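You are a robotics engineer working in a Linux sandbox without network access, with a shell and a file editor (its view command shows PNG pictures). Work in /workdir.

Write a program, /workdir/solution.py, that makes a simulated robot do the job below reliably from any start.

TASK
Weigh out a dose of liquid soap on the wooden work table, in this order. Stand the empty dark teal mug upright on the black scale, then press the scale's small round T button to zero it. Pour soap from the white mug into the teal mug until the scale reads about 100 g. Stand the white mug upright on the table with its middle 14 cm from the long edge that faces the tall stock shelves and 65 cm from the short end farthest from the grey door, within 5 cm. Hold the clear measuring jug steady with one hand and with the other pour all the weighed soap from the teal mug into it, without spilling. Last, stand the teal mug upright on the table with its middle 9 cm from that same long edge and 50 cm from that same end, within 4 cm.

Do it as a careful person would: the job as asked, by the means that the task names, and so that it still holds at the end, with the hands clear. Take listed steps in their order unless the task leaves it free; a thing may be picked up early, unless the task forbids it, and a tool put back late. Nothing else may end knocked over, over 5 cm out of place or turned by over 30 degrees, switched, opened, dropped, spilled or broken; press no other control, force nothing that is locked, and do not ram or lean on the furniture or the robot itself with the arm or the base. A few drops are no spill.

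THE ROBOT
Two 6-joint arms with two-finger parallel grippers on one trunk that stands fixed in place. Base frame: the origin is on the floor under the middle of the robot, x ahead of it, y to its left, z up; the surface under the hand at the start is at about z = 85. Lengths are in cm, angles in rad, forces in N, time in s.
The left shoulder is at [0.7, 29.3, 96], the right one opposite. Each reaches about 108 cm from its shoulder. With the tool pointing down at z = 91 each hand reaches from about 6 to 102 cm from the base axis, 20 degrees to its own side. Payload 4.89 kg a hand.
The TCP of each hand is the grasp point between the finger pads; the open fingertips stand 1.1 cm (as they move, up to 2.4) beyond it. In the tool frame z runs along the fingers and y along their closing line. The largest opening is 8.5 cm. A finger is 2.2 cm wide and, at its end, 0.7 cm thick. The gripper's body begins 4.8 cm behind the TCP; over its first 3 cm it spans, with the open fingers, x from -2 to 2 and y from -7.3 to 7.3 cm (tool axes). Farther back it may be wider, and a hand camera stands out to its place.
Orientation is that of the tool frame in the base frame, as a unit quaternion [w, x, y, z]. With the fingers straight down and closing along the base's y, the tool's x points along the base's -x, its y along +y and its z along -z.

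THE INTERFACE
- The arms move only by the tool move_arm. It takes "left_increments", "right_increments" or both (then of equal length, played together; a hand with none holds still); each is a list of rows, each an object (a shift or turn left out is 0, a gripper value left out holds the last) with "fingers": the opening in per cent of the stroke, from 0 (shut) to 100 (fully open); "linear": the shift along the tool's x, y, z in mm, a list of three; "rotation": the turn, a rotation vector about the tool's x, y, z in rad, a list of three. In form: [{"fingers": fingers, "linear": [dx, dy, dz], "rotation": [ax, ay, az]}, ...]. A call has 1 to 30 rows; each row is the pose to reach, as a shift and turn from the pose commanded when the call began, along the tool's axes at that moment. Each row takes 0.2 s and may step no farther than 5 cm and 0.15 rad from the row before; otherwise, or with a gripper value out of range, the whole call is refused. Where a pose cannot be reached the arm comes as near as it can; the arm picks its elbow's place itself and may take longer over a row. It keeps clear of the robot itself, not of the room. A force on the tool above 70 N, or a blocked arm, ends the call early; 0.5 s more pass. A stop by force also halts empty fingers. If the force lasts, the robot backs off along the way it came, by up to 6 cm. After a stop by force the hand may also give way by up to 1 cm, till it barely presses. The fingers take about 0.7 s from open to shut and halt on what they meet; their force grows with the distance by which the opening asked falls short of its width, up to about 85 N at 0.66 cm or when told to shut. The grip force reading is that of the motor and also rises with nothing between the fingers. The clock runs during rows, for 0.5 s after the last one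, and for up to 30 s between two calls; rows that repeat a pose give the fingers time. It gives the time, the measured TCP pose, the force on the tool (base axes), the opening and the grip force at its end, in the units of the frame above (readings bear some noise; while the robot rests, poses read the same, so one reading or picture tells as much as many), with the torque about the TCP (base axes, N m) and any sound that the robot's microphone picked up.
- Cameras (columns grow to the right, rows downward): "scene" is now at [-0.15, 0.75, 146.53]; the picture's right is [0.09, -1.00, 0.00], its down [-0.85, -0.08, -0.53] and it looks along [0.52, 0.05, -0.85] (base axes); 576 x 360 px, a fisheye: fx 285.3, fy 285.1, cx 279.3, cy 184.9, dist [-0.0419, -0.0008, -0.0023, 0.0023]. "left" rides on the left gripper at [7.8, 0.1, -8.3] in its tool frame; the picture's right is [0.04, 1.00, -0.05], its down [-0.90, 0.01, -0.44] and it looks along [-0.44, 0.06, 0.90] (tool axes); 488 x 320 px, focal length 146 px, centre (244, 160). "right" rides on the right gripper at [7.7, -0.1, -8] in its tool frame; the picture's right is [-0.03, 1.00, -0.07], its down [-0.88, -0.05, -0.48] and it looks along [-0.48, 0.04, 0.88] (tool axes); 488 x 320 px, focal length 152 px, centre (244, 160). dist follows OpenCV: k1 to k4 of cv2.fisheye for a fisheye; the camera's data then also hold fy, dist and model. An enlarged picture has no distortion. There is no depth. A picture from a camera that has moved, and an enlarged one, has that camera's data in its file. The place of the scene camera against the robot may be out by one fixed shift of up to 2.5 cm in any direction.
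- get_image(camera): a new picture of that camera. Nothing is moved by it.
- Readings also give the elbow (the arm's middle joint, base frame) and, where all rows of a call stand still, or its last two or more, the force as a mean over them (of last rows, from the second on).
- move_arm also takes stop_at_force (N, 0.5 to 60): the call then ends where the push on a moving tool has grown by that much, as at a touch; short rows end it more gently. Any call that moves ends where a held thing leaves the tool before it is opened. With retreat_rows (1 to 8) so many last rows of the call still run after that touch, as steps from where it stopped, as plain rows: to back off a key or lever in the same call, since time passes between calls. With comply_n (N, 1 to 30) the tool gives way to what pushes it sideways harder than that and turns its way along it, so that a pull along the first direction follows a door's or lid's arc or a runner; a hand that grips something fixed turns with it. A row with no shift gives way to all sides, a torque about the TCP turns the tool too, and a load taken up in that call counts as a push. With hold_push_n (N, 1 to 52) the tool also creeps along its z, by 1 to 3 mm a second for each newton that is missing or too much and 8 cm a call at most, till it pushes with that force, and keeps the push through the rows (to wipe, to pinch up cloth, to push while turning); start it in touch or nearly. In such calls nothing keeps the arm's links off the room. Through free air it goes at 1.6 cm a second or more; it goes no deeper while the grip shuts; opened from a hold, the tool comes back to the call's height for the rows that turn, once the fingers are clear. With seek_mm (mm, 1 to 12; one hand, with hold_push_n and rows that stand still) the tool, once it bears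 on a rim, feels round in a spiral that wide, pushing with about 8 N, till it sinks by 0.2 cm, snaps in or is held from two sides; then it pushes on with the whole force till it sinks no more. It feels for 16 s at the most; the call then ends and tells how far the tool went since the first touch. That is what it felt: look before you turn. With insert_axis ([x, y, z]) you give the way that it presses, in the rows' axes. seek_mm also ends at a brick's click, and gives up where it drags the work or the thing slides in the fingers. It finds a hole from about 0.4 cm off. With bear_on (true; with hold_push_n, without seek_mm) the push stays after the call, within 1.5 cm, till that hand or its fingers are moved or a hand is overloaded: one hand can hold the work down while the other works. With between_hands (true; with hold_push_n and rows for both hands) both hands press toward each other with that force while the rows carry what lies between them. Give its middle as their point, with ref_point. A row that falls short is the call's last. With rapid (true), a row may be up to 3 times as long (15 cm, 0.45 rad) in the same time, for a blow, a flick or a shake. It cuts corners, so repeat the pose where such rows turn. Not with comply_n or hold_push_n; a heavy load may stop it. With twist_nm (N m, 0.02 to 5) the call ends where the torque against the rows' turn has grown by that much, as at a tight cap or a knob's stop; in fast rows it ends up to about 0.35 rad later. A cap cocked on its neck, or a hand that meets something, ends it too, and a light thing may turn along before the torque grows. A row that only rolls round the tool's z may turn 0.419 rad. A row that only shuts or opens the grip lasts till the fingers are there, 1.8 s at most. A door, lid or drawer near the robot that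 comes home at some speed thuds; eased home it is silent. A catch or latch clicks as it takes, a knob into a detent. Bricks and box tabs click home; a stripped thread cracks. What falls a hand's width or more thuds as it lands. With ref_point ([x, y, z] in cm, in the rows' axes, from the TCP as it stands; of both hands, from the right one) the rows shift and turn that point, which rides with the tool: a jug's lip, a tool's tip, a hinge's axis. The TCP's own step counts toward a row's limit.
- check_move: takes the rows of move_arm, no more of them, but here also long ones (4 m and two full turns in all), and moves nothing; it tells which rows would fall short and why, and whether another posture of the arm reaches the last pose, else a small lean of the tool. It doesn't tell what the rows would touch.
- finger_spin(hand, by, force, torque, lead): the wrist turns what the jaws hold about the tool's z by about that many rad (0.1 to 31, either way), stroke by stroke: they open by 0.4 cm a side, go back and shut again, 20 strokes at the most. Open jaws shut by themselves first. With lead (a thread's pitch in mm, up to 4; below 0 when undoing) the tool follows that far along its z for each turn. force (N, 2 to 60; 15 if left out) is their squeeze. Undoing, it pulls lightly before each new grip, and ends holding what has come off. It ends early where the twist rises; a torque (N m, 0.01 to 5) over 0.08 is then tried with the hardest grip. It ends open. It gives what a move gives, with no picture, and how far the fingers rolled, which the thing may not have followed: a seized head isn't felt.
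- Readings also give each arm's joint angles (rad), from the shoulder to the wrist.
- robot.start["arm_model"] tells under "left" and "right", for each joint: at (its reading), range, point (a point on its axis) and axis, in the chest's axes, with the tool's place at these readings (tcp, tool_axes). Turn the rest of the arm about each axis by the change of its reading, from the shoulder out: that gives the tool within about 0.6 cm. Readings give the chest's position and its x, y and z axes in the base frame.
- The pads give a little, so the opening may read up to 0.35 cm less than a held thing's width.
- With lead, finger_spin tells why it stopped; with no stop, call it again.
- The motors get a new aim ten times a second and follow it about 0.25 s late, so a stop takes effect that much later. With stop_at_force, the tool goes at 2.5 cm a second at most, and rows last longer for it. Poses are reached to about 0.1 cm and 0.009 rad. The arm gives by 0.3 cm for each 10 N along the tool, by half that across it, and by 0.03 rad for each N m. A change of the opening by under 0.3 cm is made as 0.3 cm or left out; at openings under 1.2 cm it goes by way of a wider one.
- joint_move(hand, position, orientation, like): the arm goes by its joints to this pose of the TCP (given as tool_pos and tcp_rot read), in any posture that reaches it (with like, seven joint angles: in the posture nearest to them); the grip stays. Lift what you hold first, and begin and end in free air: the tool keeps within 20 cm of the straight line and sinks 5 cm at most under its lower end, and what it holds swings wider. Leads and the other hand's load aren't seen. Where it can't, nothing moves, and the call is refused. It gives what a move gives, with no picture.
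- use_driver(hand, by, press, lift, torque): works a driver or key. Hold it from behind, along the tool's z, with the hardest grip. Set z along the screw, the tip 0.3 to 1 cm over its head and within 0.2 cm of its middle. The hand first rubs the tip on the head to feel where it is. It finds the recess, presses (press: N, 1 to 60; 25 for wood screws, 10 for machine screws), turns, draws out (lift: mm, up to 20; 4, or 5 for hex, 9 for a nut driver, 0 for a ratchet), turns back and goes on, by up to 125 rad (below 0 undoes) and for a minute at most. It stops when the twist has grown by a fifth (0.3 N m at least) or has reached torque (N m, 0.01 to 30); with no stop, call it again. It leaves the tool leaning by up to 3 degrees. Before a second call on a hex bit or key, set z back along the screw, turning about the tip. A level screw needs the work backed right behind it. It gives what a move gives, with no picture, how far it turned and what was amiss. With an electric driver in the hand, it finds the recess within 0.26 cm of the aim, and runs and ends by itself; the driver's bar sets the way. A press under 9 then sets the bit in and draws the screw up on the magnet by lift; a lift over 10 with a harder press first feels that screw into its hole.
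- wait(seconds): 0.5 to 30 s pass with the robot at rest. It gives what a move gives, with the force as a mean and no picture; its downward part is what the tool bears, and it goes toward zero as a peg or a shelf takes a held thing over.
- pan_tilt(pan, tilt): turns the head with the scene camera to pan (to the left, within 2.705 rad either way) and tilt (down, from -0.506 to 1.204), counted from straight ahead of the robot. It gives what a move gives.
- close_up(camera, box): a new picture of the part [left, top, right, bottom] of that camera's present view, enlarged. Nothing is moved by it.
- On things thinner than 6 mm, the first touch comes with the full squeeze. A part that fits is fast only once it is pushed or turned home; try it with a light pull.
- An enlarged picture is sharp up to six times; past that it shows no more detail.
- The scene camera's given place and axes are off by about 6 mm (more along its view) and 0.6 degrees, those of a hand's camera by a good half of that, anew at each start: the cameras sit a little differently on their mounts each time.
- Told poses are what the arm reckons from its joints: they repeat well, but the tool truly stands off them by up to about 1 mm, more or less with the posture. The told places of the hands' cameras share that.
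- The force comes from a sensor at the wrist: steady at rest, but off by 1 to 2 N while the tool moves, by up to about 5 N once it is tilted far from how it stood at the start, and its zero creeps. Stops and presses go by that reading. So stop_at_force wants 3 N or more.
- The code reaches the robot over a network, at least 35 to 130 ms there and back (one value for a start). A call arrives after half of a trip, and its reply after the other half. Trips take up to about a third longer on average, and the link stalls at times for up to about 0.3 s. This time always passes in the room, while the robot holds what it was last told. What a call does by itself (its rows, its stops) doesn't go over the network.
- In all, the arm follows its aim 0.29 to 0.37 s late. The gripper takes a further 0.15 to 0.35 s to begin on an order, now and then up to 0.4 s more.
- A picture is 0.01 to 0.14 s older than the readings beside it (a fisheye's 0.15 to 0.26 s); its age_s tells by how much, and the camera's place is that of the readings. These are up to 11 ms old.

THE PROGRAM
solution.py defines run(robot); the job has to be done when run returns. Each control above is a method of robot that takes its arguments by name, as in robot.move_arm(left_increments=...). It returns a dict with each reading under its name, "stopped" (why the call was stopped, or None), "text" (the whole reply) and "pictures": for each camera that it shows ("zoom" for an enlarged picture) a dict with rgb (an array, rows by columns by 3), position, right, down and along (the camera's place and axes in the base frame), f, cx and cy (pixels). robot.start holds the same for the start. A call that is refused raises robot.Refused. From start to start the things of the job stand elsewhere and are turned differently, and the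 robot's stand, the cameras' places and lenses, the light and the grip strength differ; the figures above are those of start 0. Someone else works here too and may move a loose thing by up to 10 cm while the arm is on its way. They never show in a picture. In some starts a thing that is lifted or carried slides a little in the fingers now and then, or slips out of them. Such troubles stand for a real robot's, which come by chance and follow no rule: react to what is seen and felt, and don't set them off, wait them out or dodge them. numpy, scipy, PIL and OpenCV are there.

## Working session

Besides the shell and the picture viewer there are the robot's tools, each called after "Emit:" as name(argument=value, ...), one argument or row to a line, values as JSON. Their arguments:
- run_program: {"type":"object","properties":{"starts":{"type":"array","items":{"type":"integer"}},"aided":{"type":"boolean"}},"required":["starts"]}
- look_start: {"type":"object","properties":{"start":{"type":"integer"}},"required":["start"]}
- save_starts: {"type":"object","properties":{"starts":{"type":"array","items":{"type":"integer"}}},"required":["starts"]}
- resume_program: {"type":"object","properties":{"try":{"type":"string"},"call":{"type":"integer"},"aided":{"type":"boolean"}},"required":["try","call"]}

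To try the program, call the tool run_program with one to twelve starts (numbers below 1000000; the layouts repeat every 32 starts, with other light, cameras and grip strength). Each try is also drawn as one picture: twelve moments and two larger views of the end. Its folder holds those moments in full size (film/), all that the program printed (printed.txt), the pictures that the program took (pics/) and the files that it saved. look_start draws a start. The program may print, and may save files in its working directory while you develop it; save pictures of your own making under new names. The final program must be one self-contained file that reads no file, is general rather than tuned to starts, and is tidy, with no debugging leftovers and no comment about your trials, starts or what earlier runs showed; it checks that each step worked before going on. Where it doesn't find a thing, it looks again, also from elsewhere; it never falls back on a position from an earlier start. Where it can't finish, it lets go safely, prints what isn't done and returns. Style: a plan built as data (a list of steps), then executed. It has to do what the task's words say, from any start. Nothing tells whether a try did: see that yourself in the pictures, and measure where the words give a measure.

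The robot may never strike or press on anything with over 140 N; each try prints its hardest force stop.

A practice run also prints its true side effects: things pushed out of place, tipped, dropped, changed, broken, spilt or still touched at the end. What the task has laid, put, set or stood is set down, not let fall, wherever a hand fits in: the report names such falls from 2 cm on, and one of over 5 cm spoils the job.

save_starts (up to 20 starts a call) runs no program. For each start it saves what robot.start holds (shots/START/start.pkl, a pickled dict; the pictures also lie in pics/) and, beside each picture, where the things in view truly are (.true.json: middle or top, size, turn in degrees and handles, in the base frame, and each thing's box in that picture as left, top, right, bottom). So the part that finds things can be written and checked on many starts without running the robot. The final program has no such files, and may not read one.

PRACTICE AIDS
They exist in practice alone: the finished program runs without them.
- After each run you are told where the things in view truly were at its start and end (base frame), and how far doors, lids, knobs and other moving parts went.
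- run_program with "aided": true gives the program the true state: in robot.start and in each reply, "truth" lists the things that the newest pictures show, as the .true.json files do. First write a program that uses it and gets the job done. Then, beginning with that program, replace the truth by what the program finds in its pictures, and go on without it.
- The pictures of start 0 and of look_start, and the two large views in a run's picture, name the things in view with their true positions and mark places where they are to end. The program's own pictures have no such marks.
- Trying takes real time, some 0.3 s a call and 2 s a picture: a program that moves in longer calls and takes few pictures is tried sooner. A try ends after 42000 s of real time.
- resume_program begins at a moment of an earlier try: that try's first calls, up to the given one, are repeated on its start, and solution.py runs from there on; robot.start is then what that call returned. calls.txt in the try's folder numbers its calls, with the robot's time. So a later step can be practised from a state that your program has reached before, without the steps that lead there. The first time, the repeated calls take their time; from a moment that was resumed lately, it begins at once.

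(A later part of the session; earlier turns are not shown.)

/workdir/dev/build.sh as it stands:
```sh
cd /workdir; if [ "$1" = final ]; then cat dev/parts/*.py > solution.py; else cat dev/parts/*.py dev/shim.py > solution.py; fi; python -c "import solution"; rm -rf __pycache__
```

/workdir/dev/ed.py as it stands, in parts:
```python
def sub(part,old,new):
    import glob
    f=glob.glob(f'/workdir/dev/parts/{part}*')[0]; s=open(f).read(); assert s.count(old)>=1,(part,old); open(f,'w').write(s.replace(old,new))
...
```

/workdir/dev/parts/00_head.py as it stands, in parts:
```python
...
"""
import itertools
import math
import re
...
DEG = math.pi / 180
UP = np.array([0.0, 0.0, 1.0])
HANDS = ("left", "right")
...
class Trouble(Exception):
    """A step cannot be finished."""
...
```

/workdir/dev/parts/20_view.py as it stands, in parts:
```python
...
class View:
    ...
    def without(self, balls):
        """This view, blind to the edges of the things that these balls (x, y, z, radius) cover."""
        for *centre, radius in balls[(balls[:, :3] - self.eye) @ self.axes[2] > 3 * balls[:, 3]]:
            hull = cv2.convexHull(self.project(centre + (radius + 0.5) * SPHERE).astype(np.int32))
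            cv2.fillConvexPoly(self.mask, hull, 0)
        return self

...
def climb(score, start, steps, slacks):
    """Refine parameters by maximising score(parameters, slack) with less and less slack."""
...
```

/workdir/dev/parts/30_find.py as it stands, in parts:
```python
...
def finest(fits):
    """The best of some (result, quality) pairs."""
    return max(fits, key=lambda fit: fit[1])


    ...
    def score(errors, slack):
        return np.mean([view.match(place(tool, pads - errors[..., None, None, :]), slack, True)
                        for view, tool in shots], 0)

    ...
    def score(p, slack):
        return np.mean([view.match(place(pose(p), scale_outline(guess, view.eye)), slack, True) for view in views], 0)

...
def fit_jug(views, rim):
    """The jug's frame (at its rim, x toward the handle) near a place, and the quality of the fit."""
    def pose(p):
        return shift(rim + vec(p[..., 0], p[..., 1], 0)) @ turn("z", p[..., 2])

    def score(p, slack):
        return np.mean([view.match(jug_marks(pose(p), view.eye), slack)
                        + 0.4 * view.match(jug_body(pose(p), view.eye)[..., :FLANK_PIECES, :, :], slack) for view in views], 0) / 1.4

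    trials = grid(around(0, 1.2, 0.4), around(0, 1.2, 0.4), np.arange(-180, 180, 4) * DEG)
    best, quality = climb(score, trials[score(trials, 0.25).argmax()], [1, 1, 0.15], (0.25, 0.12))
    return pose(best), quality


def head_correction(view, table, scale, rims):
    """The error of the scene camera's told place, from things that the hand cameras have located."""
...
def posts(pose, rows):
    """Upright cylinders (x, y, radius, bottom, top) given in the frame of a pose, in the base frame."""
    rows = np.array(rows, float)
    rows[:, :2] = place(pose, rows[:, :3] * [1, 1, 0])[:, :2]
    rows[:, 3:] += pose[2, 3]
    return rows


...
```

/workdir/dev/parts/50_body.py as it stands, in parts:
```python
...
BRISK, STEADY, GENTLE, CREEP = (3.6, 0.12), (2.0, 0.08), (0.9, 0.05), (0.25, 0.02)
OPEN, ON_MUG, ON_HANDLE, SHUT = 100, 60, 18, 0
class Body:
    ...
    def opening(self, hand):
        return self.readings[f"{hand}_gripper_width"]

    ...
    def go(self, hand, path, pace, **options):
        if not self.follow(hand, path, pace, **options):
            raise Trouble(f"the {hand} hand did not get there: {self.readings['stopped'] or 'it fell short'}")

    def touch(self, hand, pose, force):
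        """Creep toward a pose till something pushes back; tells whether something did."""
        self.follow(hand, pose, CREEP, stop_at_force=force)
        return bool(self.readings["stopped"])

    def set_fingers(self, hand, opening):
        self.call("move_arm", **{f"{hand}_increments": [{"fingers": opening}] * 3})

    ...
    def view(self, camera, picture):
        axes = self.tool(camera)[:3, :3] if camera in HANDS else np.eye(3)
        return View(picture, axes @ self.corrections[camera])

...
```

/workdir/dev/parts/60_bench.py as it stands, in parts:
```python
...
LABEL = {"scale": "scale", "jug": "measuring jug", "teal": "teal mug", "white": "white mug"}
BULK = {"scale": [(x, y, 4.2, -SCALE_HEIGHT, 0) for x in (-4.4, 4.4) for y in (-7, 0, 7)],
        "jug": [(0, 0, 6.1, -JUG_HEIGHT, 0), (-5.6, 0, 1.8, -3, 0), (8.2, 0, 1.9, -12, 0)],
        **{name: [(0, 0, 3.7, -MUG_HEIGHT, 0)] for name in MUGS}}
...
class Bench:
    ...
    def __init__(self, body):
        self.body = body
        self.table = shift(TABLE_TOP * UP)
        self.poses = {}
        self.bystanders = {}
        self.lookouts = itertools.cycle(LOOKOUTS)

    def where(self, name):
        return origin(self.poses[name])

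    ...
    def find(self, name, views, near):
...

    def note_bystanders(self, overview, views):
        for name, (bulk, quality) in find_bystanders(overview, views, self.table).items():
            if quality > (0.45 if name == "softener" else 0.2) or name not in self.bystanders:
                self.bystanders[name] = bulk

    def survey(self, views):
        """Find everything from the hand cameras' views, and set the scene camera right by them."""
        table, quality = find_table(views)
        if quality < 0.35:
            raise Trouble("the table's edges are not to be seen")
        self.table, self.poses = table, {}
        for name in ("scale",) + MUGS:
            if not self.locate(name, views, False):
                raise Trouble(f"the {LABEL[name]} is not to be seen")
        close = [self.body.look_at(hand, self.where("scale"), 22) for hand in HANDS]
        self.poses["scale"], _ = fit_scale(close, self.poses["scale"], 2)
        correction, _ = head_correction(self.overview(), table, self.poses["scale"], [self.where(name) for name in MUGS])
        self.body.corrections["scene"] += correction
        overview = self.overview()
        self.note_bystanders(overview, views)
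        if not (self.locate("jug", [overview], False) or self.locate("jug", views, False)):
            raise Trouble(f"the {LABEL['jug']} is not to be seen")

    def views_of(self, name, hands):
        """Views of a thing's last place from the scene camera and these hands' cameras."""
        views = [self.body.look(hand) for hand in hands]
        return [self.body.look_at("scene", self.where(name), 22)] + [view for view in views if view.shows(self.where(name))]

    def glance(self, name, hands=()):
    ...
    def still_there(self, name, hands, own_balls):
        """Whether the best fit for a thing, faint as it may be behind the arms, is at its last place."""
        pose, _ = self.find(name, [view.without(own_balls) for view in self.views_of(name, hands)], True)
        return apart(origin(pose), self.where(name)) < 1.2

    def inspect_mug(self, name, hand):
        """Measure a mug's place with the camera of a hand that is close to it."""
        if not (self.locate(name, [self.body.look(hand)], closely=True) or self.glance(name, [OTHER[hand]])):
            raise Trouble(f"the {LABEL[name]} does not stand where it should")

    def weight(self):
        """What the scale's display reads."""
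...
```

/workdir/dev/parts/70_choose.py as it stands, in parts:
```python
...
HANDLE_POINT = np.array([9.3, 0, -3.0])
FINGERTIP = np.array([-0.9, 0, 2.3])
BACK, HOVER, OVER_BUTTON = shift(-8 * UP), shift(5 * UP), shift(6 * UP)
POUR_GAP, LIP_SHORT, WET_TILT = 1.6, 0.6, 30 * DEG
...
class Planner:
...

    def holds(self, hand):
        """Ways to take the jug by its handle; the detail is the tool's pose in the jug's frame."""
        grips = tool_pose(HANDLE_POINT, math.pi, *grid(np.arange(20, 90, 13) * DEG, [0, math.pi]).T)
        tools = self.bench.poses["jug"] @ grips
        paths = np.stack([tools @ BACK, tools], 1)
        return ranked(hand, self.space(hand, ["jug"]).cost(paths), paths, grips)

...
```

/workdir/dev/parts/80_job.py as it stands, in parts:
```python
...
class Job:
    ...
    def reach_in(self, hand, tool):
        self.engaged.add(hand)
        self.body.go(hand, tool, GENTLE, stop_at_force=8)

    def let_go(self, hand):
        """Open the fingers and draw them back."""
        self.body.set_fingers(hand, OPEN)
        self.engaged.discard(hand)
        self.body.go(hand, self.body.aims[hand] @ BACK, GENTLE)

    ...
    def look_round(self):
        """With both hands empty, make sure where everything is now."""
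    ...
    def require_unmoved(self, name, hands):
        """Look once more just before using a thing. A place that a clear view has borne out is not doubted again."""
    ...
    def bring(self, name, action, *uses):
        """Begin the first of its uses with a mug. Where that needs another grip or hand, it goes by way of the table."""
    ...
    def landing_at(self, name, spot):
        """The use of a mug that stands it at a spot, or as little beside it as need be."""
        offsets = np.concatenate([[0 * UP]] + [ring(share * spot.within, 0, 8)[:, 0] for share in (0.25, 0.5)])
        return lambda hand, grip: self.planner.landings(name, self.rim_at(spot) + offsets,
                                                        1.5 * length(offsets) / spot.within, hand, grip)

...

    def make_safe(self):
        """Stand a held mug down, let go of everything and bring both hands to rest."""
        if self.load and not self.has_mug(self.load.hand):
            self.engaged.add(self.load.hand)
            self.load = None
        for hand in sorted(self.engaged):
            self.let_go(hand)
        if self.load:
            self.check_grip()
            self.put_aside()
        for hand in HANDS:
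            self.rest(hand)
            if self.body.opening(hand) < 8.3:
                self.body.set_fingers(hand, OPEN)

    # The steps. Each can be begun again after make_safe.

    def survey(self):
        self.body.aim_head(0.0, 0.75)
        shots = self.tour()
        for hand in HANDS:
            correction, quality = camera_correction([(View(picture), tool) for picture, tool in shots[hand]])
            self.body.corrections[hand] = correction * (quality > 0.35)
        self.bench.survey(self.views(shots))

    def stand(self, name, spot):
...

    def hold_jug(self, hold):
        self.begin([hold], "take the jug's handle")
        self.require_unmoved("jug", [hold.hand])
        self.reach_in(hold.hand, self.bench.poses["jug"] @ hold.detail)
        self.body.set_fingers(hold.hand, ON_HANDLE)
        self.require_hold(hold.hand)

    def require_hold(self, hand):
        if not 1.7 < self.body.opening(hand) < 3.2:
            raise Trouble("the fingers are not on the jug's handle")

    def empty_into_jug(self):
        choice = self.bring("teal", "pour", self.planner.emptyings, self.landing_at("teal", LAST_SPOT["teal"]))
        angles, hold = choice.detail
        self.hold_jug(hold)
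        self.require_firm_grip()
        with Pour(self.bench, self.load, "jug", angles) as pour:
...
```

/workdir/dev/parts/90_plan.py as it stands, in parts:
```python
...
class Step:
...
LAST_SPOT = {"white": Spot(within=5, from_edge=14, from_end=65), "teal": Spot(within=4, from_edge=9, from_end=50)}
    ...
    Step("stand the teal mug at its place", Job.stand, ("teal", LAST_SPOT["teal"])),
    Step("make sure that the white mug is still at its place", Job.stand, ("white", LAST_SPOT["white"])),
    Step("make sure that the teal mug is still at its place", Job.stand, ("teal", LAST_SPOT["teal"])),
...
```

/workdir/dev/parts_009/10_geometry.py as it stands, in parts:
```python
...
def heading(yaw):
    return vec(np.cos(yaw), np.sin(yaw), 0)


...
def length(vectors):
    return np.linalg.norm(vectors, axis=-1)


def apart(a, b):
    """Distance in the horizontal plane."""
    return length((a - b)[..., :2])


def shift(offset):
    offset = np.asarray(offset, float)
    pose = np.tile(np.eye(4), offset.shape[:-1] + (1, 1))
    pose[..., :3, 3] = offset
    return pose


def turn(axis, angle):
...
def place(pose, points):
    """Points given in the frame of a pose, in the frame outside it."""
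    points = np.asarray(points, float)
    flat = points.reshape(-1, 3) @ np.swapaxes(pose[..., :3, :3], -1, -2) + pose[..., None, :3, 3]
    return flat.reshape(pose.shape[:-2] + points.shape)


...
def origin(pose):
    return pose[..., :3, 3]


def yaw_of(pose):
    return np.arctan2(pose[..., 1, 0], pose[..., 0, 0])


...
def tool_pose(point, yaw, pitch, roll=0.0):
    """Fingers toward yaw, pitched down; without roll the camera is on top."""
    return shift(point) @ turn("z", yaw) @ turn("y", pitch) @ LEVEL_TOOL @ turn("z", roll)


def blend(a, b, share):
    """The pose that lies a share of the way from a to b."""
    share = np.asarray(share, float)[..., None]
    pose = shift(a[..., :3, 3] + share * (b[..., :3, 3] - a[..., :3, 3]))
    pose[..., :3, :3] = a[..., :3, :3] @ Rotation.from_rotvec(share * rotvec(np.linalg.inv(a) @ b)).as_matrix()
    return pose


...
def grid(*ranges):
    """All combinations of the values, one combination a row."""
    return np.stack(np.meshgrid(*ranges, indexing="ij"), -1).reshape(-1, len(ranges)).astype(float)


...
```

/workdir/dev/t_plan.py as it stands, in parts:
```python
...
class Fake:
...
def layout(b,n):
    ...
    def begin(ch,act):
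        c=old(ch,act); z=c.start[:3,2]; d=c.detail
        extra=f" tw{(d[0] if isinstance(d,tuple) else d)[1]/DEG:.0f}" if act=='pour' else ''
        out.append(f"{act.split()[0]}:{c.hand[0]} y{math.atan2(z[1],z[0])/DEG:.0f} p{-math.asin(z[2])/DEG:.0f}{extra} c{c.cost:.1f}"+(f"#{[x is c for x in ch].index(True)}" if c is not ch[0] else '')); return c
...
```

```bash
cd /workdir && cat dev/ed.py && cp -r dev/parts dev/parts_013 && python - <<'E'
exec(open('/workdir/dev/ed.py').read())
sub('30_find','''    best, quality = climb(score, trials[score(trials, 0.25).argmax()], [1, 1, 0.15], (0.25, 0.12))
    return pose(best), quality


def head_correction''','''    start = trials[score(trials, 0.25).argmax()]
    best, quality = finest(climb(score, start + [0, 0, turned * DEG], [1, 1, 0.15], (0.25, 0.12)) for turned in (-12, 0, 12))
    return pose(best), quality


def head_correction''')
sub('70_choose','''    def holds(self, hand):
        """Ways to take the jug by its handle; the detail is the tool's pose in the jug's frame."""
        grips = tool_pose(HANDLE_POINT, math.pi, *grid(np.arange(20, 90, 13) * DEG, [0, math.pi]).T)
        tools = self.bench.poses["jug"] @ grips
        paths = np.stack([tools @ BACK, tools], 1)
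''','''    def holds(self, hand, onward=()):
        """Ways to take the jug by its handle and bring it through further poses; the detail is the grip."""
        grips = tool_pose(HANDLE_POINT, math.pi, *grid(np.arange(20, 90, 13) * DEG, [0, math.pi]).T)
        tools = np.array([self.bench.poses["jug"], *onward]) @ grips[:, None]
        paths = np.concatenate([tools[:, :1] @ BACK, tools, tools[:, -1:] @ BACK], 1)
''')
sub('70_choose','''BACK, HOVER, OVER_BUTTON = shift(-8 * UP), shift(5 * UP), shift(6 * UP)''','''BACK, HOVER, JUG_HOVER, OVER_BUTTON = shift(-8 * UP), shift(5 * UP), shift(2.5 * UP), shift(6 * UP)''')
sub('60_bench','''        self.bystanders = {}
''','''        self.jug_home = None
        self.bystanders = {}
''')
sub('60_bench','''    def note_bystanders(self, overview, views):
''','''    def note_bystanders(self, overview, views):
        self.bystanders.pop("stray", None)
''')
sub('60_bench','''            raise Trouble(f"the {LABEL['jug']} is not to be seen")
''','''            raise Trouble(f"the {LABEL['jug']} is not to be seen")
        self.jug_home = self.poses["jug"]

    def jug_is_home(self):
        change = np.linalg.inv(self.jug_home) @ self.poses["jug"]
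        return length(origin(change)) < 3 and abs(yaw_of(change)) < 16 * DEG
''')
sub('60_bench','''        """Whether the best fit for a thing, faint as it may be behind the arms, is at its last place."""
        pose, _ = self.find(name, [view.without(own_balls) for view in self.views_of(name, hands)], True)
        return apart(origin(pose), self.where(name)) < 1.2
''','''        """Whether the best fit for a thing, faint as it may be behind the arms, is at its last place.

        If it is not, the arms keep clear of both places till the next look round.
        """
        pose, _ = self.find(name, [view.without(own_balls) for view in self.views_of(name, hands)], True)
        there = apart(origin(pose), self.where(name)) < 1.2
        if not there:
            self.bystanders["stray"] = posts(pose, BULK[name])
        return there
''')
sub('80_job','''    def hold_jug(self, hold):
        self.begin([hold], "take the jug's handle")
        self.require_unmoved("jug", [hold.hand])
        self.reach_in(hold.hand, self.bench.poses["jug"] @ hold.detail)
        self.body.set_fingers(hold.hand, ON_HANDLE)
        self.require_hold(hold.hand)

    def require_hold(self, hand):
        if not 1.7 < self.body.opening(hand) < 3.2:
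            raise Trouble("the fingers are not on the jug's handle")

    def empty_into_jug(self):
        choice = self.bring("teal", "pour", self.planner.emptyings, self.landing_at("teal", LAST_SPOT["teal"]))
        angles, hold = choice.detail
        self.hold_jug(hold)
''','''    def restore_jug(self):
        """If the jug has been moved, stand it back as it stood at first."""
        self.look_round()
        if self.bench.jug_is_home():
            return
        home = self.bench.jug_home
        way = JUG_HOVER @ blend(self.bench.poses["jug"], home, np.linspace(0, 1, 6))
        hold = self.hold_jug([choice for hand in HANDS for choice in self.planner.holds(hand, [*way, home])])
        try:
            self.body.go(hold.hand, way @ hold.detail, GENTLE)
        finally:
            self.body.touch(hold.hand, shift(-4 * UP) @ self.body.aims[hold.hand], 4)
        self.bench.poses["jug"] = home
        self.let_go(hold.hand)
        self.look_round()
        if not self.bench.jug_is_home():
            raise Trouble("the jug does not stand where it stood")

    def empty_into_jug(self):
        with contextlib.suppress(NoWay):
            self.restore_jug()
        choice = self.bring("teal", "pour", self.planner.emptyings, self.landing_at("teal", LAST_SPOT["teal"]))
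        angles, hold = choice.detail
        self.hold_jug([hold])
''')
sub('80_job','''    def make_safe(self):
''','''    # Handling the jug

    def hold_jug(self, holds):
        """Take the jug by its handle in the best of these ways, and give that choice."""
        hold = self.begin(holds, "take the jug's handle")
        for back in (4, 0):
            self.require_unmoved("jug", [hold.hand])
            self.reach_in(hold.hand, self.bench.poses["jug"] @ hold.detail @ shift(-back * UP))
        self.body.set_fingers(hold.hand, ON_HANDLE)
        self.require_hold(hold.hand)
        return hold

    def require_hold(self, hand):
        if not 1.7 < self.body.opening(hand) < 3.2:
            raise Trouble("the fingers are not on the jug's handle")

    # The steps. Each can be begun again after make_safe.

    def make_safe(self):
''')
sub('80_job','''    # The steps. Each can be begun again after make_safe.

    def survey(self):''','''    def survey(self):''')
sub('00_head','import itertools\n','import contextlib\nimport itertools\n')
sub('90_plan','''    Step("make sure that the white mug''','''    Step("make sure that the jug stands where it stood", Job.restore_jug),
    Step("make sure that the white mug''')
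E
cat dev/t_plan.py
```

```text
def sub(part,old,new):
    import glob
    f=glob.glob(f'/workdir/dev/parts/{part}*')[0]; s=open(f).read(); assert s.count(old)>=1,(part,old); open(f,'w').write(s.replace(old,new))
def span(part,a,b,new):
    import glob
    f=glob.glob(f'/workdir/dev/parts/{part}*')[0]; s=open(f).read(); i=s.index(a); j=s.index(b,i) if b else len(s); open(f,'w').write(s[:i]+new+s[j:])
import sys; sys.path.insert(0,'dev')
import lib
from lib import *
cv2.setNumThreads(1)
START=pickle.load(open('shots/1/start.pkl','rb'))
class Fake:
    class Refused(Exception): pass
    def __init__(s):
        s.start=START; s.T={h:st_pose(s.start,h) for h in HANDS}; s.w={h:8.5 for h in HANDS}; s.t=0; s.n=0
    def reply(s):
        r={'stopped':None,'time_s':s.t,'text':''}; s.n+=1
        for h in HANDS: r.update({h+'_tool_pos':origin(s.T[h]),h+'_tcp_rot':np.roll(Rotation.from_matrix(s.T[h][:3,:3]).as_quat(),1),h+'_gripper_width':s.w[h]})
        return r
    def wait(s,seconds): s.t+=seconds; return s.reply()
    def check_move(s,**k): return s.reply()
    def move_arm(s,**k):
        for h in HANDS:
            B=s.T[h]
            for r in k.get(h+'_increments',[]):
                D=shift(np.array(r.get('linear',[0,0,0]))/10); D[:3,:3]=Rotation.from_rotvec(r.get('rotation',[0,0,0])).as_matrix(); d=np.linalg.inv(s.T[h])@B@D
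                assert length(origin(d))<5 and length(rotvec(d))<.15; s.T[h]=B@D; s.t+=.2
                if 'fingers' in r: s.w[h]={100:8.5,60:6.9,18:2.2,0:0}[r['fingers']]
        s.t+=.5; r=s.reply()
        if k.get('stop_at_force') not in(None,8): r.update(stopped='touch',heard='click')
        return r
def layout(b,n):
    u=np.random.default_rng(n).uniform
    tb=table_pose(u(25,37),u(9,29),u(84,86.3),u(-7,7)*DEG); at=lambda x,y,z,a=0: tb@shift([x,y,z])@turn('z',a*DEG)
    while True:
        t,w=np.array([u(47,61),u(-24,-3)]),np.array([u(55,77),u(-42,-19)])
        if length(origin(at(*w,0))[:2])<102.5 and length(t-w)>12 and length(w-[50,-31.3])>10 and length(t-[50,-31.3])>9 and length(w-[65,-14])>7 and (w[1]>-40 or w[0]<60): break
    b.table=tb; b.poses={'scale':at(u(31,34),u(-14,-12),1.8,180+u(-6,6)),'jug':at(u(9,13),u(-19,-6),14.5,u(-180,180))@shift([-1.35,0,0]),'teal':shift(origin(at(*t,9.8))),'white':shift(origin(at(*w,9.8)))}
    b.bystanders={'softener':posts(at(u(46,56),u(-63,-50),1,u(-50,50)),[(0,-5.3,3.2,0,24),(0,-5.3,5.2,22,33),(0,1,2.2,19,23),(0,4.2,2.8,19,24),(0,6,2,16,22)]),
      'press':posts(at(72,-56,1.5),lib.PRESS_BULK),'jar':posts(at(50,-31.3,0),[(0,0,3.2,0,5.8)]),'bottle':posts(at(43,-37.5,0),[(0,0,2.4,0,9.5)])}
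def play(n,verbose=True):
    job=Job(Fake()); b=job.bench; out=[]
    b.glance=b.still_there=lambda *a:True; b.inspect_mug=b.note_bystanders=b.overview=job.body.look=lambda *a:None
    lib.fit_held=lambda v,m,u:(m,1); lib.refine_scale=lambda v,g:(g,1); lib.soap_level=lambda *a:0
    st={'g':0}
    def dose(pour,g): pour.tip(72*DEG,3*DEG); st['g']=100
    job.dose=dose; b.weight=lambda:st['g']
    for h in HANDS: job.rest(h)
    layout(b,n); first=dict(b.poses)
    old=job.begin
    def begin(ch,act):
        c=old(ch,act); z=c.start[:3,2]; d=c.detail
        extra=f" tw{(d[0] if isinstance(d,tuple) else d)[1]/DEG:.0f}" if act=='pour' else ''
        out.append(f"{act.split()[0]}:{c.hand[0]} y{math.atan2(z[1],z[0])/DEG:.0f} p{-math.asin(z[2])/DEG:.0f}{extra} c{c.cost:.1f}"+(f"#{[x is c for x in ch].index(True)}" if c is not ch[0] else '')); return c
    job.begin=begin; t=time.time(); msgs=[]; lib.print=lambda m:msgs.append(m.split(': ')[-1])
    ok=all(carry_out(job,s) for s in PLAN[1:])
    print(n,ok,'puts',sum(o.startswith('put') for o in out),'cpu',round(time.time()-t),'maxc',max(float(o.split(' c')[1].split('#')[0]) for o in out),*(['white',origin(first['white']).round()[:2],'jug',origin(first['jug']).round()[:2],round(yaw_of(first['jug'])/DEG),set(msgs)] if msgs else []),' | '.join(out) if verbose else '',flush=True)
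    return job
if __name__=='__main__':
    for n in eval(sys.argv[1]): play(n,len(sys.argv)>2)
```

```bash
cd /workdir && python - <<'E'
s=open('dev/t_plan.py').read()
s=s.replace("    layout(b,n); first=dict(b.poses)\n","""    layout(b,n); first=dict(b.poses); b.jug_home=b.poses['jug']
    if os.environ.get('MOVEJUG'):
        u=np.random.default_rng(n+999).uniform
        while True:
            moved=shift(heading(u(-4,4))*u(4,10))@first['jug']@turn('z',u(-50,50)*DEG); x,y,_=place(np.linalg.inv(b.table),origin(moved))
            if 5<x<18 and y<-5: break
        def still(name,*a):
            if name!='jug' or st.get('m'): return True
            st['m']=1; b.bystanders['stray']=posts(moved,BULK['jug']); return False
        def note(*a):
            if b.bystanders.pop('stray',None) is not None: b.poses['jug']=moved
        b.still_there=still; b.note_bystanders=note
""")
open('dev/t_plan.py','w').write(s)
E
(MOVEJUG=1 python dev/t_plan.py 'range(0,20)' > /tmp/a.txt 2>&1 &); MOVEJUG=1 python dev/t_plan.py 'range(20,40)' > /tmp/b.txt 2>&1; sleep 20; cat /tmp/a.txt /tmp/b.txt | sed 's/the measuring jug seems to have been moved/MV/' | cut -c1-170
```

```text
0 True puts 1 cpu 16 maxc 1.5 white [ 98. -19.] jug [42.  6.] -175 {'MV.'} 
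1 True puts 1 cpu 19 maxc 0.7 white [96.  3.] jug [42. 21.] -73 {'MV.'} 
2 True puts 1 cpu 17 maxc 1.2 white [ 83. -31.] jug [36. -0.] 55 {'MV.'} 
3 True puts 1 cpu 20 maxc 1.8 white [ 92. -23.] jug [36. -0.] 32 {'MV.'} 
4 True puts 1 cpu 17 maxc 1.5 white [100. -15.] jug [47.  4.] 57 {'MV.'} 
5 True puts 1 cpu 18 maxc 1.3 white [93.  1.] jug [42. 13.] -26 {'MV.'} 
6 True puts 1 cpu 15 maxc 2.1 white [100. -21.] jug [45. -4.] 171 {'MV.'} 
7 True puts 1 cpu 18 maxc 1.3 white [ 92. -13.] jug [44. 19.] 102 {'MV.'} 
8 True puts 1 cpu 17 maxc 0.7 white [96. -0.] jug [40. 14.] -106 {'MV.'} 
9 True puts 1 cpu 15 maxc 1.6 white [99. -6.] jug [50.  7.] 152 {'MV.'} 
10 True puts 1 cpu 16 maxc 0.9 white [ 93. -13.] jug [48.  1.] -69 {'MV.'} 
11 True puts 1 cpu 17 maxc 1.0 white [ 78. -26.] jug [36.  9.] -87 {'MV.'} 
12 True puts 2 cpu 33 maxc 2.8 white [ 94. -17.] jug [38. 11.] -92 {'MV.'} 
13 True puts 1 cpu 16 maxc 0.8 white [95. -1.] jug [46. 14.] -141 {'MV.'} 
14 True puts 1 cpu 15 maxc 2.0 white [101.  -8.] jug [47.  3.] 146 {'MV.'} 
15 True puts 2 cpu 43 maxc 4.7 white [100. -16.] jug [46. 12.] 153 {'MV.'} 
16 True puts 1 cpu 19 maxc 0.9 white [ 90. -11.] jug [45.  8.] -123 {'MV.'} 
17 True puts 1 cpu 16 maxc 1.3 white [ 99. -18.] jug [47. -6.] 177 {'MV.'} 
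18 True puts 1 cpu 16 maxc 1.2 white [ 96. -12.] jug [42. 14.] 134 {'MV.'} 
20 True puts 1 cpu 16 maxc 1.4 white [ 98. -17.] jug [42. 10.] -178 {'MV.'} 
21 True puts 1 cpu 18 maxc 2.3 white [ 94. -25.] jug [46. 15.] -110 {'MV.'} 
22 True puts 1 cpu 16 maxc 1.1 white [ 99. -17.] jug [43.  1.] -146 {'MV.'} 
23 True puts 1 cpu 19 maxc 1.4 white [ 89. -21.] jug [41.  3.] -22 {'MV.'} 
24 True puts 1 cpu 18 maxc 1.1 white [100. -15.] jug [40. -0.] -60 {'MV.'} 
25 True puts 1 cpu 17 maxc 0.8 white [ 98. -14.] jug [38. -4.] 103 {'MV.'} 
26 True puts 1 cpu 15 maxc 2.3 white [ 99. -17.] jug [42.  1.] 128 {'MV.'} 
27 True puts 1 cpu 18 maxc 1.3 white [ 96. -25.] jug [43.  7.] -86 {'MV.'} 
28 True puts 1 cpu 20 maxc 3.0 white [94. -3.] jug [42.  9.] 1 {'MV.'} 
29 True puts 1 cpu 17 maxc 1.5 white [ 96. -13.] jug [34. 11.] -32 {'MV.'} 
30 True puts 1 cpu 17 maxc 1.9 white [ 91. -20.] jug [39. 11.] -38 {'MV.'} 
31 True puts 1 cpu 14 maxc 1.5 white [ 96. -18.] jug [45.  0.] -26 {'MV.'} 
32 True puts 1 cpu 15 maxc 1.4 white [102.  -9.] jug [39.  8.] 146 {'MV.'} 
33 True puts 1 cpu 17 maxc 2.0 white [100. -13.] jug [38.  3.] -60 {'MV.'} 
34 True puts 1 cpu 18 maxc 0.8 white [100.   8.] jug [38. 19.] -114 {'MV.'} 
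35 True puts 1 cpu 19 maxc 1.2 white [ 88. -17.] jug [40. 10.] -116 {'MV.'} 
36 True puts 1 cpu 18 maxc 0.9 white [93. -6.] jug [39.  6.] 155 {'MV.'} 
37 True puts 1 cpu 16 maxc 2.0 white [ 94. -12.] jug [43. 14.] 28 {'MV.'} 
38 True puts 1 cpu 18 maxc 2.4 white [ 90. -24.] jug [41.  1.] -32 {'MV.'} 
39 True puts 1 cpu 21 maxc 1.5 white [101. -10.] jug [43.  7.] 169 {'MV.'} 
```

```bash
cd /workdir && bash dev/build.sh && cat dev/summ.py
```

```text
import sys,glob,re
for d in sorted(glob.glob(f'/workdir/runs/{sys.argv[1]}*'),key=lambda s:int(s.split('start')[1])):
    L=open(d+'/log.txt').read().split('\n'); print('==',d.split('/')[-1],[l for l in L if 'STEP' in l][-1].split('real')[1])
    R=[re.search(r'read (-?\d+) q (\S+) tilt ?(.*)',l).groups() for l in L if ' read ' in l and 'PRINT' not in l]
    print('  dose',' '.join(f"{g}@{t.replace(' nod ','n')}" for g,q,t in R if g!='0'),'minq',min([q for g,q,t in R] or ['']),[l.split()[-1] for l in L if 'level' in l])
    for l in L:
        m=re.search(r'held d \[(.*?)\] (\S+) q (\S+)',l); f=re.search(r'find (\w+) .* q (\S+) err \[(.*?)\]',l)
        bad=' miss ' in l or('STOP' in l and('touch' not in l or('{}' not in l and 'click' not in l))) or 'PRINT Tr' in l
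        if m: bad=max(abs(float(x)) for x in m[1].split())>.6 or abs(float(m[2]))>4 or float(m[3])<.42
        if f: e=[abs(float(x)) for x in f[3].split()]; bad=max(e[:3])>.9 or e[3]>6 or float(f[2])<{'jug':.27,'scale':.36,'teal':.38,'white':.38}[f[1]]
        if bad and (len(sys.argv)<3 or not re.search(sys.argv[2],l)): print('  ',re.sub(' +',' ',l)[:170])
```

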